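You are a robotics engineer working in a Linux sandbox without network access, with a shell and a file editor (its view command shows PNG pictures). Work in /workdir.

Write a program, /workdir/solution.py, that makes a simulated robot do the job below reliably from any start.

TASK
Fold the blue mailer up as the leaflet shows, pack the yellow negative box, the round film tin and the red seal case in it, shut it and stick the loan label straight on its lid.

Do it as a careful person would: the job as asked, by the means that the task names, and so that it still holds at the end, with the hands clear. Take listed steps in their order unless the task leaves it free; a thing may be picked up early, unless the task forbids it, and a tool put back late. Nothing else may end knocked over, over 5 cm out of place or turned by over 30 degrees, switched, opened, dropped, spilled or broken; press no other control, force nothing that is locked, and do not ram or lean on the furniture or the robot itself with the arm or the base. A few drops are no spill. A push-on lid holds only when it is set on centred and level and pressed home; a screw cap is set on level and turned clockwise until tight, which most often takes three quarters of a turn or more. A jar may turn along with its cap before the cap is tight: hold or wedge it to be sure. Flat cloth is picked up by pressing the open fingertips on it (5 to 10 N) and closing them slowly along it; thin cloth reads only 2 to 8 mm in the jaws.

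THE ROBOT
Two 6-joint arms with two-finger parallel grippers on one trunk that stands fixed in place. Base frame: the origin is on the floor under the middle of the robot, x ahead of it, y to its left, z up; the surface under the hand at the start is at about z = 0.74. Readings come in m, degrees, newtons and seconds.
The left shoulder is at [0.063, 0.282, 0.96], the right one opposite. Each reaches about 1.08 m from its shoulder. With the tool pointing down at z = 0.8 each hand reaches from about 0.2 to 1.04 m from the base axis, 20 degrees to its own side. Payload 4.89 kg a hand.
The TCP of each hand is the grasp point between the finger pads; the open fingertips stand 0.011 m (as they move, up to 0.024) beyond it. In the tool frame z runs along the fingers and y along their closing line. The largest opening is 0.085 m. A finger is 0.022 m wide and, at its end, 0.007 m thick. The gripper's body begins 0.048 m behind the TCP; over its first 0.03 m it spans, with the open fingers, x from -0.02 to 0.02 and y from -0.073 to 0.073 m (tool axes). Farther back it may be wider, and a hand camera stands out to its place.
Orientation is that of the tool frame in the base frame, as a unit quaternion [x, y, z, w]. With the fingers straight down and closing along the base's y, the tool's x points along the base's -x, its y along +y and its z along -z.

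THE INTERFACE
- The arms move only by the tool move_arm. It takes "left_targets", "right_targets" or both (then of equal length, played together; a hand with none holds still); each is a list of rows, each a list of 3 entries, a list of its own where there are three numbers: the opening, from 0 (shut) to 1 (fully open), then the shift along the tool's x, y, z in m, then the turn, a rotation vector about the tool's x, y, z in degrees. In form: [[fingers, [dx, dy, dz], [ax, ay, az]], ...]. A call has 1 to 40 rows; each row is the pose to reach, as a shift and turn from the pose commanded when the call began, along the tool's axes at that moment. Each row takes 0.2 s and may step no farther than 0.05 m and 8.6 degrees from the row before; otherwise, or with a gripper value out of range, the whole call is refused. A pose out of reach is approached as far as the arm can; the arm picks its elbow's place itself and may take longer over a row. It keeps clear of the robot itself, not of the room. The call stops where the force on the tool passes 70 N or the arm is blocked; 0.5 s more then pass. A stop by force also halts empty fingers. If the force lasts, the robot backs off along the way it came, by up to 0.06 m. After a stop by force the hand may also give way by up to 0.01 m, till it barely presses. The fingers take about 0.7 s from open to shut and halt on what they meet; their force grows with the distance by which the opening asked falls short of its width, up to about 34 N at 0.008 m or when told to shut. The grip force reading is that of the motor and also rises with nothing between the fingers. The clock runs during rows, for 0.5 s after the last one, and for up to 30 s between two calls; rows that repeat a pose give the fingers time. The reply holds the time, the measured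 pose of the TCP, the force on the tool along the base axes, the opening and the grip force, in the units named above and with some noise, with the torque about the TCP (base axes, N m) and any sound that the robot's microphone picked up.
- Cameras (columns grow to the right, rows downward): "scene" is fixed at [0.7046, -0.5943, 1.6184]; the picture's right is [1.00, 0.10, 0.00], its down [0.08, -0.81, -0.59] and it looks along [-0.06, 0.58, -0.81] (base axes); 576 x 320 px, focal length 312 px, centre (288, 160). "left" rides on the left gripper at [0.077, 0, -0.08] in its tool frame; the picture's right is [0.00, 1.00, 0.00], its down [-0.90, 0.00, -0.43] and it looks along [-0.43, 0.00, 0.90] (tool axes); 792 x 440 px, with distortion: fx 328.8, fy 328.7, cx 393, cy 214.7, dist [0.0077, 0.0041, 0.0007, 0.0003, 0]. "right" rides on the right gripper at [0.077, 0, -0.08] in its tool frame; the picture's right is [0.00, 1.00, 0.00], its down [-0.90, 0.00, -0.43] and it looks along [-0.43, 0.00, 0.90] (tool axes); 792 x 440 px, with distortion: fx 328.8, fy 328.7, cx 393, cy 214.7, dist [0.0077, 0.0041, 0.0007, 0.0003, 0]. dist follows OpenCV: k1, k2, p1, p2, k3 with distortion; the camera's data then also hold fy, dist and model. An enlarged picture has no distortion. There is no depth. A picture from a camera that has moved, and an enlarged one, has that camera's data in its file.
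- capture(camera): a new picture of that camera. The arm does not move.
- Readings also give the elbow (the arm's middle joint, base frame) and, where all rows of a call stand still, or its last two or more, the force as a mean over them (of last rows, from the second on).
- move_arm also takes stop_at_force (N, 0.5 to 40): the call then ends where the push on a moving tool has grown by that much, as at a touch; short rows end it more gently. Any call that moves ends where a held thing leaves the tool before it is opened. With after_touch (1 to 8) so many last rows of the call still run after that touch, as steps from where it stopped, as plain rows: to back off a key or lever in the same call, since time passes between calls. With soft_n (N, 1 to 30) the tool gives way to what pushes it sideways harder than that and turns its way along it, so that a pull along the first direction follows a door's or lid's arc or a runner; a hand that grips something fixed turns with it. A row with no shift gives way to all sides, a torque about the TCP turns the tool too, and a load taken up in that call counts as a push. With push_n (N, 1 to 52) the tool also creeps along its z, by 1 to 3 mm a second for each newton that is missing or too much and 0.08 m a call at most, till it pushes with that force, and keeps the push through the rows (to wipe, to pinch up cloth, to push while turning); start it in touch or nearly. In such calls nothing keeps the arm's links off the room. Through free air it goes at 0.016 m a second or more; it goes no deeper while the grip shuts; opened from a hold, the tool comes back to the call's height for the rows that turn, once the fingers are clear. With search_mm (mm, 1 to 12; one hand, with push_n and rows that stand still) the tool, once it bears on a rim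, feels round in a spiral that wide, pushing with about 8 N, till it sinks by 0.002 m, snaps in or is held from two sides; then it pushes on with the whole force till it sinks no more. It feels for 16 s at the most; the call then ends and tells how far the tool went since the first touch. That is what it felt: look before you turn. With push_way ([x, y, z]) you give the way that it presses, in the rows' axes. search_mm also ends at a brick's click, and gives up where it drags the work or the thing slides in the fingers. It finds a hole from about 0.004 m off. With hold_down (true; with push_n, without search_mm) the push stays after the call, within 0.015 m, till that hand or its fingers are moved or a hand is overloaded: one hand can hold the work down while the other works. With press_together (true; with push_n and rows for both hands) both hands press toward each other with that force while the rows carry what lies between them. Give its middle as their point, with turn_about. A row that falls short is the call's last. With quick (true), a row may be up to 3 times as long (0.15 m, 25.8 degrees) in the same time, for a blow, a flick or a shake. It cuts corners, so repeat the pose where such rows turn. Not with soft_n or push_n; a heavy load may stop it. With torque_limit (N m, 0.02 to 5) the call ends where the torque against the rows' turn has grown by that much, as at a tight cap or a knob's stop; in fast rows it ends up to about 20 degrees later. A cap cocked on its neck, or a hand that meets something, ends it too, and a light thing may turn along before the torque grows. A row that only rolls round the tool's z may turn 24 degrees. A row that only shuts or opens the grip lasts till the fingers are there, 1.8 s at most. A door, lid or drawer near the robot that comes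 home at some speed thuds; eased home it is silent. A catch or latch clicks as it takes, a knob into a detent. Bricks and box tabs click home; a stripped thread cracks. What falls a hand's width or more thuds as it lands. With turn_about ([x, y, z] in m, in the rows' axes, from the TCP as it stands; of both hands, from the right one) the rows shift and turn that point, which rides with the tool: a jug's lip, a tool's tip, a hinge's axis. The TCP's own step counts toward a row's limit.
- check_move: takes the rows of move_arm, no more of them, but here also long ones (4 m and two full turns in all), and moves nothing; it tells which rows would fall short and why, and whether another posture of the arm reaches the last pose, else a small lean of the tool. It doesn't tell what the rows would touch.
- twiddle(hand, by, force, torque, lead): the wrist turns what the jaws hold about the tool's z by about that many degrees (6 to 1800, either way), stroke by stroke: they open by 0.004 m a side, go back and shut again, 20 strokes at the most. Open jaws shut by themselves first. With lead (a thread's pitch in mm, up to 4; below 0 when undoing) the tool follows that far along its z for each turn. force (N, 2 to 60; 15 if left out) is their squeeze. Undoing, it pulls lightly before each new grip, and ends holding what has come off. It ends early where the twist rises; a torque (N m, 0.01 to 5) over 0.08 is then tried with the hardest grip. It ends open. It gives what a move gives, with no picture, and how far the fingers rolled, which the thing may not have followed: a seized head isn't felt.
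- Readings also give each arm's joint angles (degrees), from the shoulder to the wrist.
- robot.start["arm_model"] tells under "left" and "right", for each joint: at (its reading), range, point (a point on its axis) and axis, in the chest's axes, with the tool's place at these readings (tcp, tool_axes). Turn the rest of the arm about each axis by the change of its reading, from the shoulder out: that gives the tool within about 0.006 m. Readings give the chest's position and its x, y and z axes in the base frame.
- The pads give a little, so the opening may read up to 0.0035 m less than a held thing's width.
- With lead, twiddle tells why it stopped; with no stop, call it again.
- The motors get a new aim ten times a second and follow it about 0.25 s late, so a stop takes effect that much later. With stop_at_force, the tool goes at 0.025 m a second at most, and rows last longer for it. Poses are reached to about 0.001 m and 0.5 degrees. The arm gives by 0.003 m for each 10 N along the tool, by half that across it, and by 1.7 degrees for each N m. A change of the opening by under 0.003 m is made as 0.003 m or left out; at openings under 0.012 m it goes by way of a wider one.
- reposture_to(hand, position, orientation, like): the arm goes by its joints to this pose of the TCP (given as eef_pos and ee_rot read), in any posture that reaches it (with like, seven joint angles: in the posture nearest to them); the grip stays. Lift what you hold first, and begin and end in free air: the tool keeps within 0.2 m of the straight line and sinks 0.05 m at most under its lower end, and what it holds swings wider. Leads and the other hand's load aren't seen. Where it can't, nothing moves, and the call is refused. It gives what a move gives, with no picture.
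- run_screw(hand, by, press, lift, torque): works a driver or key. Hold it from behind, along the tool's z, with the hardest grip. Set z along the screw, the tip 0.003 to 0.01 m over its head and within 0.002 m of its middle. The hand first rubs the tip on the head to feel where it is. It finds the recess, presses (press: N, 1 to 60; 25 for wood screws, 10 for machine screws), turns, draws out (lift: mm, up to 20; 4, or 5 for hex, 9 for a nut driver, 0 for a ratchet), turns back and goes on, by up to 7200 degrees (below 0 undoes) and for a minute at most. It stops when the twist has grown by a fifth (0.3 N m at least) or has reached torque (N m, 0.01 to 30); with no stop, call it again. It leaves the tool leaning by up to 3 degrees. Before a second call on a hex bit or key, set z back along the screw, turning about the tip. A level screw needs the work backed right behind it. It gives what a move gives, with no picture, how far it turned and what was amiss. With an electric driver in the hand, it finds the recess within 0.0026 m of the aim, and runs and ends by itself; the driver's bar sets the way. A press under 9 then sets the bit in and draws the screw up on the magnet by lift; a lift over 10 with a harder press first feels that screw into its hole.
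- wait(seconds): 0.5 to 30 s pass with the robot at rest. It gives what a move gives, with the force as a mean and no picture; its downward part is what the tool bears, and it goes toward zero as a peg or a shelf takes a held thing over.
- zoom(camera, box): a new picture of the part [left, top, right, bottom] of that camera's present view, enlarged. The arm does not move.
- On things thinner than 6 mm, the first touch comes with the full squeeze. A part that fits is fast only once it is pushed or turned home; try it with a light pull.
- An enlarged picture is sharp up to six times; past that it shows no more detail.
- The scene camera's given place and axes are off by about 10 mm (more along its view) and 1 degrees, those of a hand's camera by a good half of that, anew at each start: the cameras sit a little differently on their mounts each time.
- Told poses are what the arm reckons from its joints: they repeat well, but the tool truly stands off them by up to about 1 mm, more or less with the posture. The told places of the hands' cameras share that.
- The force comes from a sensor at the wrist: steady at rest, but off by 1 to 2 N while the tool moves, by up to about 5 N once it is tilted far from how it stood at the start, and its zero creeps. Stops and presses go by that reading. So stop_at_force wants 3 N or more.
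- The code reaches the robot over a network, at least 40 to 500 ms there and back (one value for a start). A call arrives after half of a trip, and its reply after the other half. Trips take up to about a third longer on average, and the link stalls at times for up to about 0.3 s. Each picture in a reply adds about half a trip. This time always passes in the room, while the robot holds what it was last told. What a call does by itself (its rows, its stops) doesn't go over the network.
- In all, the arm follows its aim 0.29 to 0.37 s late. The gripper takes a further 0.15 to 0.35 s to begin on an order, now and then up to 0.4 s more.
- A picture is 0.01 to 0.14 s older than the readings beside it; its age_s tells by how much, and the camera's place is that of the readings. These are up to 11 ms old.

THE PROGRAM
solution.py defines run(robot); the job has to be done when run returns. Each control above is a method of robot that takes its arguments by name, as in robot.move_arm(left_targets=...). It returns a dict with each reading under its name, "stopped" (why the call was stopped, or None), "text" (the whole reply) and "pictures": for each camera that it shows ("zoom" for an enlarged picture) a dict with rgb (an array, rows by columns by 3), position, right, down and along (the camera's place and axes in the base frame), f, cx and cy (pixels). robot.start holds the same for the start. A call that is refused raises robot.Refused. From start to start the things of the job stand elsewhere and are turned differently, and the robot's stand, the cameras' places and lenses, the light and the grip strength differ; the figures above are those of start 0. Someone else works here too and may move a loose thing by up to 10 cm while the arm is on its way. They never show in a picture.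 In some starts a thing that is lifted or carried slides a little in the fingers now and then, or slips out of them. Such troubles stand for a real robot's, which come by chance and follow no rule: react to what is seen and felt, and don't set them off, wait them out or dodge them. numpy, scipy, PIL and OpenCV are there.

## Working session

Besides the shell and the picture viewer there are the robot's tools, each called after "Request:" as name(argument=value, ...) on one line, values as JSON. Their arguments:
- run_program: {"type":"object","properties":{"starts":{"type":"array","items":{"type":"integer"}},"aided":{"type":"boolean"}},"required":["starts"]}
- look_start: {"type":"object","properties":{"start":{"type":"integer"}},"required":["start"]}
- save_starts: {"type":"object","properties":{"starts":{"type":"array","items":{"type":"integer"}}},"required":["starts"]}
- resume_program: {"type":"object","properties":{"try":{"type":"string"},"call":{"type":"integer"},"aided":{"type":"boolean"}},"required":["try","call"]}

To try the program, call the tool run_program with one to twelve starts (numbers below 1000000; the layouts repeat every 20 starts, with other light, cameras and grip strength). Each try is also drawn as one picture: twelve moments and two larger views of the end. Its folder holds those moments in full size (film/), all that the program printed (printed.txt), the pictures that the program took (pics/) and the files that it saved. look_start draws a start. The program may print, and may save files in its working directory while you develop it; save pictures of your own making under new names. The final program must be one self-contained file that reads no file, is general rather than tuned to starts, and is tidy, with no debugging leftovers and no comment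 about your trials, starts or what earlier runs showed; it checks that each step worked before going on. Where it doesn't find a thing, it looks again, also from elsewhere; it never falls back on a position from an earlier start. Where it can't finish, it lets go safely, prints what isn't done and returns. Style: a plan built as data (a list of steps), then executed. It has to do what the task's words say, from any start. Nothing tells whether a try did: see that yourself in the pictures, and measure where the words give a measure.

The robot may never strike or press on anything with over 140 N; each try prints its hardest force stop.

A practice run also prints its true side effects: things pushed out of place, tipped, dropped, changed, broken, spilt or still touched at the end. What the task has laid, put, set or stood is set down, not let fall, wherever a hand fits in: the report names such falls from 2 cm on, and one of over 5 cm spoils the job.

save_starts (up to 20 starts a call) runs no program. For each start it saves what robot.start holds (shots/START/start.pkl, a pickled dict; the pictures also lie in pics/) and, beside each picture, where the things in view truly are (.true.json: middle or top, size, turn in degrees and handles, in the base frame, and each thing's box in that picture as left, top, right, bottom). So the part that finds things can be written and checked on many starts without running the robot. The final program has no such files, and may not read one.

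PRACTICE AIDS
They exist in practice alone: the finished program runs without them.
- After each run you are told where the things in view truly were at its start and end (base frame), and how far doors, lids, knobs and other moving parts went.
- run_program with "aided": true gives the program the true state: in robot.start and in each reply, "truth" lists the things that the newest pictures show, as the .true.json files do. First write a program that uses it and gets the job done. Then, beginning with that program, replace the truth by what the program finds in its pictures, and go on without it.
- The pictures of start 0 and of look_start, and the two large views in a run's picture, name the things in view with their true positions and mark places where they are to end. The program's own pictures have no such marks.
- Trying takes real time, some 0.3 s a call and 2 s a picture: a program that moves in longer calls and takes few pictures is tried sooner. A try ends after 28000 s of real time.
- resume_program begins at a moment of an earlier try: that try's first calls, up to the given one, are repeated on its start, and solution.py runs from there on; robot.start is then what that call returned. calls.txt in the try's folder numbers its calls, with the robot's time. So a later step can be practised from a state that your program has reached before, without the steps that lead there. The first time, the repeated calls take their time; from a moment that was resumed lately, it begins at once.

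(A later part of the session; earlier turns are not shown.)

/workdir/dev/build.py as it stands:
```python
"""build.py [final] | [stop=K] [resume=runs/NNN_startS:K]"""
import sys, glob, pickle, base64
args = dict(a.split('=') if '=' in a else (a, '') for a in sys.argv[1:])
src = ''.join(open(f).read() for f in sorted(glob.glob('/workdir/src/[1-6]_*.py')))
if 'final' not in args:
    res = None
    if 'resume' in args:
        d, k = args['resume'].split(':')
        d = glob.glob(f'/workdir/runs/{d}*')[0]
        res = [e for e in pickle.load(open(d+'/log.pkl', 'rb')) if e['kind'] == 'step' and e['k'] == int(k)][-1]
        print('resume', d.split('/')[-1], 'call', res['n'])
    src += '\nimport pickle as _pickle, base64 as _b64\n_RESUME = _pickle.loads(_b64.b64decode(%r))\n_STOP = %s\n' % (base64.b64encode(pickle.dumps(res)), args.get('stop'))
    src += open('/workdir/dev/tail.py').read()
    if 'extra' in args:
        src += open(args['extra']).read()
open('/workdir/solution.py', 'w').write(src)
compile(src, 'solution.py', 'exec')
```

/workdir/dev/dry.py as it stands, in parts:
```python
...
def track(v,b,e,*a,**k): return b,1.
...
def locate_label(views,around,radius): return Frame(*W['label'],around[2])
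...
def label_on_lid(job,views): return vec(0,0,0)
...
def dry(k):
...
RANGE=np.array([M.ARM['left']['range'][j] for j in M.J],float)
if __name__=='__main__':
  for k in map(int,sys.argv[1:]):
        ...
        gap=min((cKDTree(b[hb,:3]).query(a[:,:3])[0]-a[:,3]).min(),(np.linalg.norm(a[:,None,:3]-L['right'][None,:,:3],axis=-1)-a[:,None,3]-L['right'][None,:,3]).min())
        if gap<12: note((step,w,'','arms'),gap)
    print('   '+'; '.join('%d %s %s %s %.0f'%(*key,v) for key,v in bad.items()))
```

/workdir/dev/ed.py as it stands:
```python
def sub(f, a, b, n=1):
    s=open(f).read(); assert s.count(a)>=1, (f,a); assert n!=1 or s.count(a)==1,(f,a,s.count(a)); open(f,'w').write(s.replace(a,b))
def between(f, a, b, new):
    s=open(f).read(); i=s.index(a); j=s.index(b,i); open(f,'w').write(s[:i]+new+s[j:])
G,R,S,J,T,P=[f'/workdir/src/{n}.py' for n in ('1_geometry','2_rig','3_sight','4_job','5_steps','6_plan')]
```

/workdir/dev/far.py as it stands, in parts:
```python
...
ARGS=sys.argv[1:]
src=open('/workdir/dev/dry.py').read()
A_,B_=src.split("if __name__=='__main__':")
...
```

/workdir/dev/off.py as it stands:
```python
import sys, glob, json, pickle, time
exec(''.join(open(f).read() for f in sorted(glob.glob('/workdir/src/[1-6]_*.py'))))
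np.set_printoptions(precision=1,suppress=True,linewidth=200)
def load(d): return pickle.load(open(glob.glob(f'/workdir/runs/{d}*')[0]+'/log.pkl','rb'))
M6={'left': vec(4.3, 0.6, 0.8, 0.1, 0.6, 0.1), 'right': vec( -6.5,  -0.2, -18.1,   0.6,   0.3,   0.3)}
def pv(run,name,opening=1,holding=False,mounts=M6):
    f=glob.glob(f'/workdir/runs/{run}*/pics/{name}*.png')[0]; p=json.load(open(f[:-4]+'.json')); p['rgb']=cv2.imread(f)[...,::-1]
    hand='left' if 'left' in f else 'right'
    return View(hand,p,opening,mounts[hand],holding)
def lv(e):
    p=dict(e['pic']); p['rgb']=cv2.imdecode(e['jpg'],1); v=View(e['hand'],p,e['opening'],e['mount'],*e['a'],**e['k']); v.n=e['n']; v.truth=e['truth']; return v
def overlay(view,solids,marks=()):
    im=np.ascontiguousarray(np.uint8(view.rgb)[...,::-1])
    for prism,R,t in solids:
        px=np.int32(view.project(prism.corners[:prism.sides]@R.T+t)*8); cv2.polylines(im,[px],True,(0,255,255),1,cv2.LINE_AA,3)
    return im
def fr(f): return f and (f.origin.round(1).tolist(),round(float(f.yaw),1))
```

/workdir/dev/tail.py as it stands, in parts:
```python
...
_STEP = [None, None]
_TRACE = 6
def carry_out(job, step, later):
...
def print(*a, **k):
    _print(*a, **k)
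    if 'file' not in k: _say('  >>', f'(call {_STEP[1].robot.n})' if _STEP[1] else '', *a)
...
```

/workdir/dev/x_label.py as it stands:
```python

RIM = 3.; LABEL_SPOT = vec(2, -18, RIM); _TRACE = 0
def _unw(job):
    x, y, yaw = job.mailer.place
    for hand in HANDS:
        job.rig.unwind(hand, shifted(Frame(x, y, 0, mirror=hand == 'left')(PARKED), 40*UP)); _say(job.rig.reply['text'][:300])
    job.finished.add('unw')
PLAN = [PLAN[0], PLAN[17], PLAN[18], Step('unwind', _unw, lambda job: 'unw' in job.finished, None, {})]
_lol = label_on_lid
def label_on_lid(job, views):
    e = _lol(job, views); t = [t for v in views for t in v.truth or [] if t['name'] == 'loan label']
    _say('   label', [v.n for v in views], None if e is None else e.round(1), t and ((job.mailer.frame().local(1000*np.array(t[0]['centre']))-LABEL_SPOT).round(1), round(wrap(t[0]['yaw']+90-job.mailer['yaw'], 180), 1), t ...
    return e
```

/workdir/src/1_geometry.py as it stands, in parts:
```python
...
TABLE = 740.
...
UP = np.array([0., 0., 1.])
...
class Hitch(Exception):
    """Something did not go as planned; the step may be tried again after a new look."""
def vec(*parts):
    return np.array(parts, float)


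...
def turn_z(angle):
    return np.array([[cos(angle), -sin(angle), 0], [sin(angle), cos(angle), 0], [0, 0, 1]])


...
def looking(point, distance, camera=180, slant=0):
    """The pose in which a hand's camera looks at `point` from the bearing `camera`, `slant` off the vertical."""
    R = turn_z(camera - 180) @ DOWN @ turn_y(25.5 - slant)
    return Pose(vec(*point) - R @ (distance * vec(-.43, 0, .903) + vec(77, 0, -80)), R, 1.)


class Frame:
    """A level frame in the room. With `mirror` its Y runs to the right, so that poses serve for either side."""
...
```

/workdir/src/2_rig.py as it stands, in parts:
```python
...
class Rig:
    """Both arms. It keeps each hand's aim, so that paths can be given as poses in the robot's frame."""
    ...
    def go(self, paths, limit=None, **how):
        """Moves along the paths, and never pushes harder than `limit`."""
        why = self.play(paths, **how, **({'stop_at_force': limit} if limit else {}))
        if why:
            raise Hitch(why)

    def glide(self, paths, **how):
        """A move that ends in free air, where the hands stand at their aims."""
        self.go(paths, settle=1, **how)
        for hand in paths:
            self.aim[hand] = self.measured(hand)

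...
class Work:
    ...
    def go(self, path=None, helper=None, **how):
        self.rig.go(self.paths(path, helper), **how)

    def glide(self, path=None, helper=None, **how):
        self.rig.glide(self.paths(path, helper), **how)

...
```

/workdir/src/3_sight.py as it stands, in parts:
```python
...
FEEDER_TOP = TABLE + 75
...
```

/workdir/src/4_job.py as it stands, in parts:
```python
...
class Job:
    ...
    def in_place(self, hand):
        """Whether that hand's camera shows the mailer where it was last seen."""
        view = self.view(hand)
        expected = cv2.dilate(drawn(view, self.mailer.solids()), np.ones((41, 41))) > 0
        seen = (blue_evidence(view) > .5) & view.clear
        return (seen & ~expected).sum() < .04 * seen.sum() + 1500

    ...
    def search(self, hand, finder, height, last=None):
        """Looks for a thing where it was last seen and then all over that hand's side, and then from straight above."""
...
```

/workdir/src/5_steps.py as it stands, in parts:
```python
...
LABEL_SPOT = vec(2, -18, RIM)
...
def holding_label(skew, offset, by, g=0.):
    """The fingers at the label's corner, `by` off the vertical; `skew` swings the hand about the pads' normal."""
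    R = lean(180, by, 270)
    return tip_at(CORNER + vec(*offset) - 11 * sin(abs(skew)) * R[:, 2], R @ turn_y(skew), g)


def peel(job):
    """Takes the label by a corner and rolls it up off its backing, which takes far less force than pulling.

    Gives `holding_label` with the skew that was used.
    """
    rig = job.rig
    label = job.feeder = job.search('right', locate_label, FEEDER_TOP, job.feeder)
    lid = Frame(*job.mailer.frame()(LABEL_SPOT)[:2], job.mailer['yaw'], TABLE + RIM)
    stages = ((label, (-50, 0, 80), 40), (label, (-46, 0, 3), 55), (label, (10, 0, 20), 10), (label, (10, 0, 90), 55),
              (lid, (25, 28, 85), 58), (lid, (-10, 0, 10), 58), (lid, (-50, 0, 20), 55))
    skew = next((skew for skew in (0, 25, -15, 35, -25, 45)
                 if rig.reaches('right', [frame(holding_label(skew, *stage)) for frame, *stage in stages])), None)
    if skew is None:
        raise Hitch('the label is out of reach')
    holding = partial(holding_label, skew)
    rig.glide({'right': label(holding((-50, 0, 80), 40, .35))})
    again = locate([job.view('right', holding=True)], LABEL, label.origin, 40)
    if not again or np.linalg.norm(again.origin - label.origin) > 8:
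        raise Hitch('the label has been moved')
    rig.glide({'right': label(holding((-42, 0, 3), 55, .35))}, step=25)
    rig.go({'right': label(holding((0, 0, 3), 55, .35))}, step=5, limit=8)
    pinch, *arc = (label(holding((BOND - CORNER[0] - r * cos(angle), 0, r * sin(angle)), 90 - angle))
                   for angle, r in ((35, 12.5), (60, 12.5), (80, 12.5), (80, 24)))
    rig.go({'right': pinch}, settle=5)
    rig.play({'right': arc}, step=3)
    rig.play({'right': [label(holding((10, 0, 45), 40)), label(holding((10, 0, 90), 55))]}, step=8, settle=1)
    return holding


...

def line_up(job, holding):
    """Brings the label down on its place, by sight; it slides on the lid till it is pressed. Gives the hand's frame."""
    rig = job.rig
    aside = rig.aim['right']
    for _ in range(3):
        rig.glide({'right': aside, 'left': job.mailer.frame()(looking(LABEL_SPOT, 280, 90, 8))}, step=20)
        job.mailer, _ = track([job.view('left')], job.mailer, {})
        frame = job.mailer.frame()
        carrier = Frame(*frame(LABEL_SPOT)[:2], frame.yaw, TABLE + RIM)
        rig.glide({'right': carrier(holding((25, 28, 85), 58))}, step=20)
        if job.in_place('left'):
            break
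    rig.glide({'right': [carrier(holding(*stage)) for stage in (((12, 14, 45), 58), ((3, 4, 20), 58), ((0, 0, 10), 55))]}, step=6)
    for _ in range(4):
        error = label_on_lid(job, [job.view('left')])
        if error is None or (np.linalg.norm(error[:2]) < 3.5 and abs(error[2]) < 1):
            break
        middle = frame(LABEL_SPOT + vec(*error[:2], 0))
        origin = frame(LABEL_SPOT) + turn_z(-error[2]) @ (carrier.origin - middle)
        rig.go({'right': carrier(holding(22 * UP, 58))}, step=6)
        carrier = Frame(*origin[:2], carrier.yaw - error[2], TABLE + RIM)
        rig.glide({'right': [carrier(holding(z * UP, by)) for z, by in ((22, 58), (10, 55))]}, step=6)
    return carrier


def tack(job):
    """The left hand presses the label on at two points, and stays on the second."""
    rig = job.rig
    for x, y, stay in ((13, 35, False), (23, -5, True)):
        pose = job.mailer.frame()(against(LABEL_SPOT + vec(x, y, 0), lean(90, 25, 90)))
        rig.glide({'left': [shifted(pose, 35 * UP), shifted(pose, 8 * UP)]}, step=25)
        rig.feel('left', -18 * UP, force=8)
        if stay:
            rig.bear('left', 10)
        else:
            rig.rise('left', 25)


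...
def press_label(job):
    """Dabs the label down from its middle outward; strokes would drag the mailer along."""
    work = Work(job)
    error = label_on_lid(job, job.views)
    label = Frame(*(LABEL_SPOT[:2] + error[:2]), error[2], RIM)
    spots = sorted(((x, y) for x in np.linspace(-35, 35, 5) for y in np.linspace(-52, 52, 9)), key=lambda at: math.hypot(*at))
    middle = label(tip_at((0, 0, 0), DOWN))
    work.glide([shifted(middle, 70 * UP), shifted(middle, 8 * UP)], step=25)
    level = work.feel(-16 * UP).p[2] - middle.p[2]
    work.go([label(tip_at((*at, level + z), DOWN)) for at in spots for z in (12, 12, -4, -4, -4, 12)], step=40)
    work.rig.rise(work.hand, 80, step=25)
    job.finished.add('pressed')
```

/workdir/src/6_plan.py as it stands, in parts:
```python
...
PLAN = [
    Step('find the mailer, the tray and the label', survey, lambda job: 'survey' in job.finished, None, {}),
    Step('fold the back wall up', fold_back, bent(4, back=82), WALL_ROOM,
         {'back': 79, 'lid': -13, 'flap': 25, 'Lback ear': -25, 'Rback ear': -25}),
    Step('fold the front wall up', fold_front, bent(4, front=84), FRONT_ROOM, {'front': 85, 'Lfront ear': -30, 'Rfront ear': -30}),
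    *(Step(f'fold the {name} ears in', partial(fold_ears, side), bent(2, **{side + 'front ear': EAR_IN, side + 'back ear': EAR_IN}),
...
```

```bash
cd /workdir; python3 - <<'E'
exec(open('/workdir/dev/ed.py').read())
between(T,"    label = job.feeder = job.search('right', locate_label, FEEDER_TOP, job.feeder)","    pinch, *arc",'''    job.feeder = job.search('right', locate_label, FEEDER_TOP, job.feeder)
    rig.glide({'right': looking(job.feeder.origin, 200, 250, 12)})
    label = locate_label([job.view('right')], job.feeder.origin, 30)
    if not label or np.linalg.norm(label.origin - job.feeder.origin) > 8:
        raise Hitch('the label has been moved')
    lid = Frame(*job.mailer.frame()(LABEL_SPOT)[:2], job.mailer['yaw'], TABLE + RIM)
    stages = ((label, (-50, 0, 80), 40), (label, (-46, 0, 3), 55), (label, (10, 0, 20), 10), (label, (10, 0, 90), 55),
              (lid, (25, 28, 85), 58), (lid, (-10, 0, 10), 58), (lid, (-50, 0, 20), 55))
    skew = next((skew for skew in (0, 25, -15, 35, -25, 45)
                 if rig.reaches('right', [frame(holding_label(skew, *stage)) for frame, *stage in stages])), None)
    if skew is None:
        raise Hitch('the label is out of reach')
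    holding = partial(holding_label, skew)
    rig.glide({'right': [label(holding(*stage, .35)) for stage in (((-50, 0, 80), 40), ((-44, 0, 35), 55))]})
    rig.go({'right': [label(holding((x, 0, 3), 55, .35)) for x in (-42, 0)]}, step=5, limit=8)
''')
between(T,"def line_up(job, holding):","def tack(job):",'''def line_up(job, holding):
    """Lowers the label onto its place, by sight; it slides on the lid till it is pressed. Gives the hand's frame."""
    rig = job.rig
    aside = rig.aim['right']

    def sighting():
        view = job.view('left')
        job.mailer, _ = track([view], job.mailer, {})
        return job.mailer.frame(), label_on_lid(job, [view])
    for _ in range(3):
        rig.glide({'right': aside, 'left': job.mailer.frame()(looking(LABEL_SPOT, 390, 90, 15))}, step=20)
        frame, _ = sighting()
        carrier = Frame(*frame(LABEL_SPOT)[:2], frame.yaw, TABLE + RIM)
        rig.glide({'right': carrier(holding((25, 28, 85), 58))}, step=20)
        if job.in_place('left'):
            break
    rig.glide({'right': [carrier(holding(offset, 58)) for offset in ((10, 12, 45), (0, 0, 26), (0, 0, 16))]}, step=6)
    worst = np.inf
    for _ in range(3):
        frame, error = sighting()
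        if error is None or not 1 < np.linalg.norm(error / (7, 7, 1.5)) < .9 * worst:
            break
        worst = np.linalg.norm(error / (7, 7, 1.5))
        origin = frame(LABEL_SPOT) + turn_z(-error[2]) @ (carrier.origin - frame(LABEL_SPOT + vec(*error[:2], 0)))
        carrier = Frame(*origin[:2], carrier.yaw - error[2], TABLE + RIM)
        rig.glide({'right': [carrier(holding(z * UP, 58)) for z in (24, 24, 16)]}, step=3)
    rig.glide({'right': carrier(holding(11 * UP, 55))}, step=3)
    return carrier


''')
between(T,"    spots = sorted(((x, y)","    middle = label(tip_at",'''    spots = [(x * (-1) ** row, 13 * row) for row in (0, 1, 2, 3, 4, -1, -2, -3, -4) for x in np.linspace(35, -35, 5)]
''')
sub(T,"for z in (12, 12, -4, -4, -4, 12)], step=40)","for z in (7, 3, -1, -4, -4, 7)], step=18)")
E
cat > /tmp/a.py <<'E'
import sys
ARGS=sys.argv[1:]
A_,B_=open('/workdir/dev/dry.py').read().split("if __name__=='__main__':")
exec(A_)
PLAN[1:17]=[s._replace(do=lambda job:None,room=None) for s in PLAN[1:17]]
for arg in ARGS:
    kk,nn=eval(arg); CNT=[0]
    def reaches(*a): CNT[0]+=1; return CNT[0]>nn
    Rig.reaches=reaches; sys.argv=['x',str(kk)]; print('skew',(0, 25, -15, 35, -25, 45)[nn],end=' ')
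    exec('if 1:'+B_.replace("if gap<12","if gap<45"))
E
(python3 /tmp/a.py 2,0 2,1 3,1 16,0 12,2 > /tmp/f1.txt & python3 /tmp/a.py 15,3 15,5 14,1 19,0 9,4 > /tmp/f2.txt; wait); cat /tmp/f1.txt /tmp/f2.txt | cut -c1-420
```

```text
skew 0 2 time 215 17:[ 591. -100.    0.]
   
skew 25 2 time 215 17:[ 591. -100.    0.]
   17 tack:1439  arms 25; 17 tack:1440  arms 26; 17 tack:1444  arms 41; 17 tack:1442  arms 27; 17 lay_label:1458  arms 26; 17 lay_label:1459  arms 28
skew 25 3 time 217 17:[591.  40.   0.]
   17 tack:1439  arms 25; 17 tack:1440  arms 26; 17 tack:1444  arms 41; 17 tack:1442  arms 27; 17 lay_label:1458  arms 26; 17 lay_label:1459  arms 28
skew 0 16 time 216 17:[ 655. -130.    0.]
   
skew -15 12 time 219 17:[591.  10.   0.]
   17 peel:1387 r jump -42; 17 peel:1387 r joint3 -4; 17 peel:1388 r joint3 -4
skew 35 15 time 215 17:[591. -50.   0.]
   17 peel:1387 r jump -26; 17 tack:1439  arms 13; 17 tack:1440  arms 13; 17 tack:1444  arms 33; 17 tack:1442  arms 17; 17 lay_label:1458  arms 15; 17 lay_label:1459  arms 17
skew 45 15 time 215 17:[591. -50.   0.]
   17 tack:1439  arms 4; 17 tack:1440  arms 3; 17 tack:1444  arms 25; 17 tack:1442  arms 6; 17 lay_label:1458  arms 8; 17 lay_label:1459  arms 8; 17 lay_label:1461  arms 40
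skew 25 14 time 218 17:[591. -50.   0.]
   17 peel:1387 r jump -30; 17 peel:1387 r joint3 2; 17 peel:1388 r joint3 2; 17 peel:1388 r joint4 -2; 17 tack:1439  arms 25; 17 tack:1440  arms 26; 17 tack:1444  arms 41; 17 tack:1442  arms 27; 17 lay_label:1458  arms 26; 17 lay_label:1459  arms 28
skew 0 19 time 199 17:[661.  99.  -8.]
   
skew -25 9 time 216 17:[591. -65.   0.]
   17 peel:1387 r jump -26; 17 peel:1387 r joint3 1; 17 peel:1388 r joint3 1
```

```bash
cd /workdir; sed -i 's/vec(x, y, 0), lean(90, 25, 90)))/vec(x, y, 0), lean(65, 27, 65)))/' src/5_steps.py; sed -i 's/^_TRACE = 6/_TRACE = 17/' dev/tail.py; (python3 /tmp/a.py 15,5 16,0  > /tmp/f1.txt & python3 /tmp/a.py 2,1 19,0 > /tmp/f2.txt; wait); cat /tmp/f1.txt /tmp/f2.txt | cut -c1-420
python3 dev/build.py
```

```text
skew 45 15 time 215 17:[591. -50.   0.]
   17 tack:1439  arms 28; 17 tack:1440  arms 29; 17 tack:1444  arms 38; 17 tack:1442  arms 30; 17 lay_label:1458  arms 29; 17 lay_label:1459  arms 32
skew 0 16 time 216 17:[ 655. -130.    0.]
   
skew 25 2 time 215 17:[ 591. -100.    0.]
   
skew 0 19 time 199 17:[661.  99.  -8.]
   
```

Request:
run_program(starts=[316,315,302,301], aided=true)

```text
start 316: the program ran to its end; ended at 147 s after 72 calls; force stops 0; side effects: none; picture: runs/053_start316/film.png
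truly, at the start (base frame, m): blue mailer middle [0.681, -0.129, 0.741], turned -74.0 degrees; yellow negative box middle [0.82, 0.245, 0.753], turned -90.0 degrees; blue mailer inside top [0.685, -0.128, 0.743], turned -74.0 degrees; round film tin middle [0.739, 0.245, 0.753], turned -90.0 degrees; red seal case middle [0.658, 0.245, 0.753], turned -90.0 degrees; loan label middle [0.72, -0.472, 0.815], turned -103.0 degrees; blue mailer right front ear middle [0.629, -0.281, 0.741], turned to -0.0 degrees (shut 90.0, open 0.0); pine loan tray middle [0.74, 0.245, 0.745], turned -90.0 degrees; blue mailer right wall top middle [0.729, -0.297, 0.741], turned to 0.0 degrees (shut 90.0, open 0.0); blue mailer right inner wall middle [0.738, -0.33, 0.741], turned to 0.0 degrees (shut 90.0, open 0.0); blue mailer right outer wall middle [0.719, -0.264, 0.741], turned to 0.0 degrees (shut 90.0, open 0.0); label feeder middle [0.756, -0.481, 0.777], turned -103.0 degrees; blue mailer front wall middle [0.592, -0.154, 0.741], turned to 0.0 degrees (shut 90.0, open 0.0); blue mailer right back ear middle [0.806, -0.231, 0.741], turned to 0.0 degrees (shut 90.0, open 0.0); blue mailer left inner wall middle [0.624, 0.072, 0.741], turned to 0.0 degrees (shut 90.0, open 0.0); blue mailer left wall top middle [0.633, 0.039, 0.741], turned to 0.0 degrees (shut 90.0, open 0.0)
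truly, at the end (base frame, m): blue mailer middle [0.658, -0.124, 0.742], turned -87.0 degrees; yellow negative box middle [0.82, 0.245, 0.753], turned -90.0 degrees; blue mailer inside top [0.662, -0.124, 0.743], turned -87.0 degrees; round film tin middle [0.739, 0.245, 0.753], turned -90.0 degrees; red seal case middle [0.658, 0.245, 0.753], turned -90.0 degrees; loan label middle [0.72, -0.472, 0.815], turned -103.0 degrees; blue mailer left wall top middle [0.649, 0.05, 0.742], turned to 0.1 degrees (shut 90.0, open 0.0); blue mailer left outer wall middle [0.651, 0.016, 0.742], turned to -0.0 degrees (shut 90.0, open 0.0); blue mailer left inner wall middle [0.647, 0.085, 0.742], turned to -0.0 degrees (shut 90.0, open 0.0); blue mailer left front ear middle [0.56, 0.003, 0.742], turned to 0.0 degrees (shut 90.0, open 0.0); blue mailer right wall top middle [0.667, -0.299, 0.742], turned to 0.1 degrees (shut 90.0, open 0.0); blue mailer right inner wall middle [0.669, -0.333, 0.742], turned to 0.0 degrees (shut 90.0, open 0.0); blue mailer right outer wall middle [0.665, -0.264, 0.742], turned to 0.0 degrees (shut 90.0, open 0.0); blue mailer left back ear middle [0.743, 0.013, 0.742], turned to 0.0 degrees (shut 90.0, open 0.0); blue mailer right front ear middle [0.573, -0.261, 0.742], turned to 0.0 degrees (shut 90.0, open 0.0); blue mailer right back ear middle [0.757, -0.252, 0.742], turned to 0.0 degrees (shut 90.0, open 0.0)
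truly, parts that move: blue mailer right front ear turns from 90 (shut) to 0 (open) degrees: -0 at the start, -0 to -0 on the way, 0 at the end; blue mailer right wall top turns from 90 (shut) to 0 (open) degrees: 0 at the start, 0 to 0.1 on the way, 0.1 at the end; blue mailer right inner wall turns from 90 (shut) to 0 (open) degrees: 0 at the start, 0 to 0 on the way, 0 at the end; blue mailer right outer wall turns from 90 (shut) to 0 (open) degrees: 0 at the start, 0 to 0.1 on the way, 0 at the end; blue mailer front wall turns from 90 (shut) to 0 (open) degrees: 0 at the start, 0 to 0.1 on the way, 0.1 at the end; blue mailer right back ear turns from 90 (shut) to 0 (open) degrees: 0 at the start, 0 to 0 on the way, 0 at the end; blue mailer left inner wall turns from 90 (shut) to 0 (open) degrees: 0 at the start, 0 to 0 on the way, -0 at the end; blue mailer left wall top turns from 90 (shut) to 0 (open) degrees: 0 at the start, 0 to 0.1 on the way, 0.1 at the end
Hitch in "fold the back wall up": stopped in row 17 (right hand): the arm was blocked (upper arm on the other arm); the commanded pose is now the measured one
Hitch in "fold the back wall up": stopped in row 19 (right hand): the arm was blocked (upper arm on the other arm); the commanded pose is now the measured one
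Hitch in "fold the back wall up": stopped in row 19 (right hand): the arm was blocked (upper arm on the other arm); the commanded pose is now the measured one
Hitch in "fold the back wall up": right hand out of reach, approached as far as the arm can: row 18 (row 18: the arm would meet the other arm; short by 0.014 m and 0.0 degrees)
Not done: fold the back wall up; fold the front wall up; fold the right ears in; fold the left ears in; stand the front and back walls upright; roll the left wall in; roll the right wall in; pack the yellow negative box; slide the yellow negative box to its end; pack the round film tin; slide the round film tin to its end; pack the red seal case; fold the right wing in; fold the left wing in; fold the flap in; shut the lid; lay the label on the lid; press the label on

start 315: the program ran to its end; ended at 1026 s after 450 calls; force stops 0; side effects: none; picture: runs/053_start315/film.png
truly, at the start (base frame, m): blue mailer middle [0.566, -0.048, 0.741], turned -102.0 degrees; yellow negative box middle [0.708, 0.273, 0.753], turned -92.0 degrees; blue mailer inside top [0.57, -0.049, 0.743], turned -102.0 degrees; round film tin middle [0.627, 0.276, 0.753], turned -92.0 degrees; red seal case middle [0.546, 0.279, 0.753], turned -92.0 degrees; loan label middle [0.536, -0.405, 0.815], turned -94.0 degrees; pine loan tray middle [0.628, 0.276, 0.745], turned -92.0 degrees; blue mailer right outer wall middle [0.537, -0.185, 0.741], turned to 0.0 degrees (shut 90.0, open 0.0); blue mailer right wall top middle [0.53, -0.219, 0.741], turned to 0.0 degrees (shut 90.0, open 0.0); blue mailer right front ear middle [0.449, -0.159, 0.741], turned to -0.0 degrees (shut 90.0, open 0.0); blue mailer right back ear middle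 [0.629, -0.197, 0.741], turned to 0.0 degrees (shut 90.0, open 0.0); blue mailer right inner wall middle [0.523, -0.253, 0.741], turned to 0.0 degrees (shut 90.0, open 0.0); blue mailer left inner wall middle [0.61, 0.157, 0.741], turned to 0.0 degrees (shut 90.0, open 0.0); blue mailer front wall middle [0.476, -0.029, 0.741], turned to 0.0 degrees (shut 90.0, open 0.0); blue mailer back wall middle [0.658, -0.067, 0.741], turned to 0.0 degrees (shut 90.0, open 0.0); blue mailer left wall top middle [0.602, 0.123, 0.741], turned to 0.0 degrees (shut 90.0, open 0.0)
truly, at the end (base frame, m): loan label middle [0.671, -0.116, 0.804], turned -92.0 degrees; blue mailer left wall top middle [0.671, 0.006, 0.805], turned to 80.3 degrees (shut 90.0, open 0.0); blue mailer right wall top middle [0.669, -0.204, 0.805], turned to 84.6 degrees (shut 90.0, open 0.0); blue mailer left lid wing middle [0.671, -0.002, 0.779], turned to 90.0 degrees (shut 90.0, open 0.0); blue mailer right lid wing middle [0.67, -0.196, 0.779], turned to 90.0 degrees (shut 90.0, open 0.0); blue mailer left outer wall middle [0.671, 0.01, 0.773], turned to 89.6 degrees (shut 90.0, open 0.0); blue mailer left inner wall middle [0.671, 0.002, 0.775], turned to 99.0 degrees (shut 90.0, open 0.0); blue mailer right outer wall middle [0.669, -0.208, 0.773], turned to 89.6 degrees (shut 90.0, open 0.0); blue mailer right inner wall middle [0.669, -0.2, 0.774], turned to 94.7 degrees (shut 90.0, open 0.0); blue mailer lid middle [0.671, -0.099, 0.802], turned to 91.5 degrees (shut 90.0, open 0.0); label feeder middle [0.573, -0.408, 0.777], turned -94.0 degrees; blue mailer front wall middle [0.608, -0.099, 0.773], turned to 89.4 degrees (shut 90.0, open 0.0); blue mailer tuck flap middle [0.611, -0.099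, 0.772], turned to 88.1 degrees (shut 90.0, open 0.0); blue mailer back wall middle [0.731, -0.099, 0.773], turned to 90.7 degrees (shut 90.0, open 0.0); pine loan tray middle [0.628, 0.276, 0.745], turned -92.0 degrees; mailer leaflet middle [0.983, -0.038, 0.873], turned -83.0 degrees
truly, parts that move: blue mailer right outer wall turns from 90 (shut) to 0 (open) degrees: 0 at the start, 0 to 90.5 on the way, 89.6 at the end; blue mailer right wall top turns from 90 (shut) to 0 (open) degrees: 0 at the start, 0 to 85.9 on the way, 84.6 at the end; blue mailer right front ear turns from 90 (shut) to 0 (open) degrees: -0 at the start, -64.2 to 172 on the way, 89.5 at the end; blue mailer right back ear turns from 90 (shut) to 0 (open) degrees: 0 at the start, -61.3 to 172 on the way, 89.6 at the end; blue mailer right inner wall turns from 90 (shut) to 0 (open) degrees: 0 at the start, 0 to 139.8 on the way, 94.7 at the end; blue mailer left inner wall turns from 90 (shut) to 0 (open) degrees: 0 at the start, 0 to 139.7 on the way, 99 at the end; blue mailer front wall turns from 90 (shut) to 0 (open) degrees: 0 at the start, 0 to 157.8 on the way, 89.4 at the end; blue mailer back wall turns from 90 (shut) to 0 (open) degrees: 0 at the start, 0 to 155.7 on the way, 90.7 at the end
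Hitch in "pack the red seal case": stopped in row 16 (left hand): the held thing left the tool; the commanded pose is now the measured one
Hitch in "pack the red seal case": the red seal case has slipped, or the mailer has been moved
All done.

start 302: the program ran to its end; ended at 1209 s after 465 calls; force stops 0; side effects: none; picture: runs/053_start302/film.png
truly, at the start (base frame, m): blue mailer middle [0.551, -0.099, 0.741], turned -109.0 degrees; yellow negative box middle [0.67, 0.245, 0.753], turned -90.0 degrees; blue mailer inside top [0.555, -0.1, 0.743], turned -109.0 degrees; round film tin middle [0.589, 0.245, 0.753], turned -90.0 degrees; red seal case middle [0.508, 0.245, 0.753], turned -90.0 degrees; loan label middle [0.625, -0.392, 0.815], turned -126.0 degrees; pine loan tray middle [0.59, 0.245, 0.745], turned -90.0 degrees; blue mailer right outer wall middle [0.506, -0.231, 0.741], turned to 0.0 degrees (shut 90.0, open 0.0); blue mailer right wall top middle [0.494, -0.264, 0.741], turned to 0.0 degrees (shut 90.0, open 0.0); blue mailer right back ear middle [0.595, -0.254, 0.741], turned to 0.0 degrees (shut 90.0, open 0.0); blue mailer right inner wall middle [0.483, -0.297, 0.741], turned to 0.0 degrees (shut 90.0, open 0.0); blue mailer right front ear middle [0.421, -0.194, 0.741], turned to -0.0 degrees (shut 90.0, open 0.0); blue mailer left inner wall middle [0.619, 0.099, 0.741], turned to 0.0 degrees (shut 90.0, open 0.0); blue mailer back wall middle [0.639, -0.129, 0.741], turned to 0.0 degrees (shut 90.0, open 0.0); small yellow t-shirt middle [0.849, 0.403, 0.783], its own corners (two of the hem, then the upper outer ends) [[0.786, 0.415, 0.747], [0.865, 0.427, 0.747], [0.872, 0.335, 0.766], [0.793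, 0.46, 0.746]], the middle of its top edge [0.94, 0.348, 0.746], 15% lying open; blue mailer front wall middle [0.463, -0.069, 0.741], turned to 0.0 degrees (shut 90.0, open 0.0)
truly, at the end (base frame, m): loan label middle [0.596, -0.131, 0.804], turned -90.0 degrees; blue mailer left wall top middle [0.595, -0.006, 0.805], turned to 79.8 degrees (shut 90.0, open 0.0); blue mailer right wall top middle [0.594, -0.216, 0.805], turned to 87.6 degrees (shut 90.0, open 0.0); blue mailer left lid wing middle [0.596, -0.014, 0.779], turned to 91.0 degrees (shut 90.0, open 0.0); blue mailer right lid wing middle [0.595, -0.207, 0.779], turned to 91.3 degrees (shut 90.0, open 0.0); blue mailer right outer wall middle [0.594, -0.219, 0.773], turned to 89.6 degrees (shut 90.0, open 0.0); blue mailer left outer wall middle [0.595, -0.002, 0.773], turned to 89.6 degrees (shut 90.0, open 0.0); blue mailer left inner wall middle [0.595, -0.009, 0.775], turned to 99.5 degrees (shut 90.0, open 0.0); blue mailer right inner wall middle [0.594, -0.212, 0.774], turned to 91.7 degrees (shut 90.0, open 0.0); blue mailer lid middle [0.596, -0.111, 0.802], turned to 91.5 degrees (shut 90.0, open 0.0); label feeder middle [0.65, -0.414, 0.777], turned -122.0 degrees; blue mailer front wall middle [0.533, -0.111, 0.773], turned to 89.4 degrees (shut 90.0, open 0.0); blue mailer tuck flap middle [0.536, -0.111, 0.772], turned to 88.1 degrees (shut 90.0, open 0.0); blue mailer back wall middle [0.656, -0.111, 0.773], turned to 90.7 degrees (shut 90.0, open 0.0); pine loan tray middle [0.59, 0.245, 0.745], turned -90.0 degrees
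truly, parts that move: blue mailer right outer wall turns from 90 (shut) to 0 (open) degrees: 0 at the start, 0 to 90.5 on the way, 89.6 at the end; blue mailer right wall top turns from 90 (shut) to 0 (open) degrees: 0 at the start, -0.5 to 89 on the way, 87.6 at the end; blue mailer right back ear turns from 90 (shut) to 0 (open) degrees: 0 at the start, -63.3 to 168.7 on the way, 89.5 at the end; blue mailer right inner wall turns from 90 (shut) to 0 (open) degrees: 0 at the start, 0 to 141 on the way, 91.7 at the end; blue mailer right front ear turns from 90 (shut) to 0 (open) degrees: -0 at the start, -65 to 172 on the way, 89.5 at the end; blue mailer left inner wall turns from 90 (shut) to 0 (open) degrees: 0 at the start, 0 to 140.3 on the way, 99.5 at the end; blue mailer back wall turns from 90 (shut) to 0 (open) degrees: 0 at the start, 0 to 156.3 on the way, 90.7 at the end; blue mailer front wall turns from 90 (shut) to 0 (open) degrees: 0 at the start, 0 to 157.4 on the way, 89.4 at the end
Hitch in "fold the back wall up": the edge has slipped off the finger
All done.

start 301: the program ran to its end; ended at 438 s after 166 calls; force stops 0; side effects: none; picture: runs/053_start301/film.png
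truly, at the start (base frame, m): blue mailer middle [0.696, 0.064, 0.741], turned -53.0 degrees; yellow negative box middle [0.77, 0.395, 0.753], turned -90.0 degrees; blue mailer inside top [0.7, 0.066, 0.743], turned -53.0 degrees; round film tin middle [0.689, 0.395, 0.753], turned -90.0 degrees; red seal case middle [0.608, 0.395, 0.753], turned -90.0 degrees; loan label middle [0.739, -0.297, 0.815], turned -84.0 degrees; pine loan tray middle [0.69, 0.395, 0.745], turned -90.0 degrees; blue mailer left lid wing middle [0.773, 0.271, 0.741], turned to 0.0 degrees (shut 90.0, open 0.0); blue mailer left back ear middle [0.691, 0.225, 0.741], turned to 0.0 degrees (shut 90.0, open 0.0); blue mailer left inner wall middle [0.572, 0.232, 0.741], turned to 0.0 degrees (shut 90.0, open 0.0); blue mailer left wall top middle [0.592, 0.204, 0.741], turned to 0.0 degrees (shut 90.0, open 0.0); blue mailer right front ear middle [0.702, -0.097, 0.741], turned to -0.0 degrees (shut 90.0, open 0.0); blue mailer left outer wall middle [0.613, 0.176, 0.741], turned to 0.0 degrees (shut 90.0, open 0.0); blue mailer front wall middle [0.622, 0.008, 0.741], turned to 0.0 degrees (shut 90.0, open 0.0); label feeder middle [0.775, -0.293, 0.777], turned -84.0 degrees; blue mailer right outer wall middle [0.78, -0.049, 0.741], turned to 0.0 degrees (shut 90.0, open 0.0)
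truly, at the end (base frame, m): blue mailer middle [0.628, 0.037, 0.741], turned -89.0 degrees; yellow negative box middle [0.77, 0.395, 0.753], turned -90.0 degrees; blue mailer inside top [0.632, 0.037, 0.743], turned -89.0 degrees; round film tin middle [0.689, 0.395, 0.753], turned -90.0 degrees; red seal case middle [0.608, 0.395, 0.753], turned -90.0 degrees; loan label middle [0.739, -0.297, 0.815], turned -84.0 degrees; blue mailer tuck flap middle [0.684, 0.038, 0.95], turned to 24.5 degrees (shut 90.0, open 0.0); blue mailer left lid wing middle [0.692, 0.158, 0.865], turned to 0.0 degrees (shut 90.0, open 0.0); blue mailer right lid wing middle [0.696, -0.083, 0.865], turned to 0.0 degrees (shut 90.0, open 0.0); blue mailer lid middle [0.694, 0.038, 0.864], turned to 0.9 degrees (shut 90.0, open 0.0); blue mailer left front ear middle [0.591, 0.141, 0.773], turned to 90.1 degrees (shut 90.0, open 0.0); blue mailer right front ear middle [0.594, -0.069, 0.773], turned to 90.6 degrees (shut 90.0, open 0.0); blue mailer left back ear middle [0.662, 0.143, 0.773], turned to 87.4 degrees (shut 90.0, open 0.0); blue mailer right back ear middle [0.665, -0.069, 0.773], turned to 86.9 degrees (shut 90.0, open 0.0); blue mailer left wall top middle [0.625, 0.212, 0.742], turned to 0.1 degrees (shut 90.0, open 0.0); blue mailer right wall top middle [0.631, -0.138, 0.742], turned to 0.1 degrees (shut 90.0, open 0.0)
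truly, parts that move: blue mailer left lid wing turns from 90 (shut) to 0 (open) degrees: 0 at the start, 0 to 0 on the way, 0 at the end; blue mailer left back ear turns from 90 (shut) to 0 (open) degrees: 0 at the start, -61.1 to 168.1 on the way, 87.4 at the end; blue mailer left inner wall turns from 90 (shut) to 0 (open) degrees: 0 at the start, 0 to 0 on the way, -0 at the end; blue mailer left wall top turns from 90 (shut) to 0 (open) degrees: 0 at the start, 0 to 0.1 on the way, 0.1 at the end; blue mailer right front ear turns from 90 (shut) to 0 (open) degrees: -0 at the start, -63.4 to 172 on the way, 90.6 at the end; blue mailer left outer wall turns from 90 (shut) to 0 (open) degrees: 0 at the start, 0 to 0.1 on the way, -0 at the end; blue mailer front wall turns from 90 (shut) to 0 (open) degrees: 0 at the start, 0 to 157.4 on the way, 86.5 at the end; blue mailer right outer wall turns from 90 (shut) to 0 (open) degrees: 0 at the start, 0 to 0.1 on the way, 0 at the end
Hitch in "roll the left wall in": the mailer has been moved
Hitch in "roll the left wall in": the mailer has been moved
Hitch in "roll the left wall in": the mailer has been moved
Hitch in "roll the left wall in": the mailer has been moved
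Not done: roll the left wall in; roll the right wall in; pack the yellow negative box; slide the yellow negative box to its end; pack the round film tin; slide the round film tin to its end; pack the red seal case; fold the right wing in; fold the left wing in; fold the flap in; shut the lid; lay the label on the lid; press the label on
```

```bash
cd /workdir; for d in runs/053*; do echo == $d; grep -v '^  track' $d/log.txt | cut -c1-170; done
```

```text
== runs/053_start301
[0] call 0 t=0 find the mailer, the tray and the label
[1] call 17 t=23 fold the back wall up
[2] call 56 t=133 fold the front wall up
[3] call 78 t=199 fold the right ears in
[4] call 95 t=254 fold the left ears in
[5] call 112 t=312 stand the front and back walls upright
[6] call 131 t=367 roll the left wall in
  >> (call 144) Hitch in "roll the left wall in": the mailer has been moved
  >> (call 150) Hitch in "roll the left wall in": the mailer has been moved
  >> (call 156) Hitch in "roll the left wall in": the mailer has been moved
  >> (call 162) Hitch in "roll the left wall in": the mailer has been moved
  >> (call 166) Not done: roll the left wall in; roll the right wall in; pack the yellow negative box; slide the yellow negative box to its end; pack the round film tin; 
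end call 166 t=438 cpu=53
== runs/053_start302
[0] call 0 t=0 find the mailer, the tray and the label
[1] call 17 t=27 fold the back wall up
  >> (call 38) Hitch in "fold the back wall up": the edge has slipped off the finger
[2] call 71 t=194 fold the front wall up
[3] call 93 t=266 fold the right ears in
[4] call 121 t=349 fold the left ears in
[5] call 138 t=410 stand the front and back walls upright
[6] call 157 t=470 roll the left wall in
    call 191  ['heard: click, click'] {'left': [-1, 5, 38]} [9.5]
[7] call 197 t=571 roll the right wall in
    call 220  ['heard: click, click'] {'right': [-1, -3, 49]} [9.5]
[8] call 226 t=649 pack the yellow negative box
[9] call 248 t=698 slide the yellow negative box to its end
[10] call 256 t=720 pack the round film tin
[11] call 278 t=767 slide the round film tin to its end
[12] call 286 t=788 pack the red seal case
[13] call 308 t=836 fold the right wing in
[14] call 322 t=876 fold the left wing in
[15] call 336 t=916 fold the flap in
[16] call 350 t=956 shut the lid
[17] call 364 t=993 lay the label on the lid
[18] call 448 t=1128 press the label on
  >> (call 465) All done.
end call 465 t=1208 cpu=70
== runs/053_start315
[0] call 0 t=0 find the mailer, the tray and the label
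[1] call 17 t=21 fold the back wall up
[2] call 45 t=111 fold the front wall up
[3] call 67 t=174 fold the right ears in
[4] call 84 t=229 fold the left ears in
[5] call 101 t=284 stand the front and back walls upright
[6] call 120 t=340 roll the left wall in
    call 154  [] {'left': [-1, 4, 41]} [9.3]
    call 155  ['heard: click, click'] {'left': [-2, 4, 46]} [9.6]
[7] call 161 t=428 roll the right wall in
    call 182  [] {'right': [-4, -4, 43]} [9.3]
    call 183  ['heard: click, click'] {'right': [-5, -4, 49]} [9.6]
[8] call 189 t=500 pack the yellow negative box
[9] call 211 t=542 slide the yellow negative box to its end
[10] call 219 t=561 pack the round film tin
[11] call 241 t=600 slide the round film tin to its end
[12] call 249 t=618 pack the red seal case
    call 260 stopped in row 16 (left hand): the held thing left the tool; the commanded pose is now the measured one [] {'left': [0, -1, 0]} [36.9]
  >> (call 260) Hitch in "pack the red seal case": stopped in row 16 (left hand): the held thing left the tool; the commanded pose is now the measured one
  >> (call 282) Hitch in "pack the red seal case": the red seal case has slipped, or the mailer has been moved
[13] call 308 t=722 fold the right wing in
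[14] call 322 t=758 fold the left wing in
[15] call 336 t=794 fold the flap in
[16] call 350 t=832 shut the lid
[17] call 364 t=865 lay the label on the lid
[18] call 433 t=953 press the label on
  >> (call 450) All done.
end call 450 t=1026 cpu=65
== runs/053_start316
[0] call 0 t=0 find the mailer, the tray and the label
[1] call 17 t=28 fold the back wall up
    call 34 stopped in row 17 (right hand): the arm was blocked (upper arm on the other arm); the commanded pose is now the measured one [] {'right': [0, 1, 0]} [85.3]
  >> (call 34) Hitch in "fold the back wall up": stopped in row 17 (right hand): the arm was blocked (upper arm on the other arm); the commanded pose is now the measured 
    call 35 stopped in row 1 (left hand): the arm was blocked (hand on something outside); the commanded pose is now the measured one [] {'right': [1, 0, 0]} [84.8]
    call 36 left hand out of reach, approached as far as the arm can: row 1 (row 1: the arm would meet the other arm; short by 0.013 m and 0.0 degrees) [] {'left': [0, -2
    call 45 stopped in row 19 (right hand): the arm was blocked (upper arm on the other arm); the commanded pose is now the measured one [] {'right': [1, 1, 0]} [84.8]
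  >> (call 45) Hitch in "fold the back wall up": stopped in row 19 (right hand): the arm was blocked (upper arm on the other arm); the commanded pose is now the measured 
    call 46 stopped in row 1 (left hand): the arm was blocked (hand on the other arm); the commanded pose is now the measured one [] {'right': [1, 1, 0]} [84.8]
    call 47 left hand out of reach, approached as far as the arm can: row 1 (row 1: the arm would meet the other arm; short by 0.012 m and 0.0 degrees) [] {'left': [-1, -
    call 56 stopped in row 19 (right hand): the arm was blocked (upper arm on the other arm); the commanded pose is now the measured one [] {'right': [0, 0, -1]} [85.3]
  >> (call 56) Hitch in "fold the back wall up": stopped in row 19 (right hand): the arm was blocked (upper arm on the other arm); the commanded pose is now the measured 
    call 57 stopped in row 1 (left hand): the arm was blocked (hand on something outside); the commanded pose is now the measured one [] {'right': [0, 0, 0]} [84.8]
    call 58 left hand out of reach, approached as far as the arm can: row 1 (row 1: the arm would meet the other arm; short by 0.012 m and 0.0 degrees) [] {'left': [0, -2
    call 67 right hand out of reach, approached as far as the arm can: row 18 (row 18: the arm would meet the other arm; short by 0.014 m and 0.0 degrees) [] {'right': [0
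  >> (call 67) Hitch in "fold the back wall up": right hand out of reach, approached as far as the arm can: row 18 (row 18: the arm would meet the other arm; short by 0.0
    call 68 right hand out of reach, approached as far as the arm can: row 1 (row 1: the arm would meet the other arm; short by 0.009 m and 0.0 degrees) [] {'right': [0, 
    call 69 left hand out of reach, approached as far as the arm can: row 1 (row 1: the arm would meet the other arm; short by 0.009 m and 0.0 degrees) [] {'left': [-1, -
  >> (call 72) Not done: fold the back wall up; fold the front wall up; fold the right ears in; fold the left ears in; stand the front and back walls upright; roll the le
end call 72 t=146 cpu=22
```

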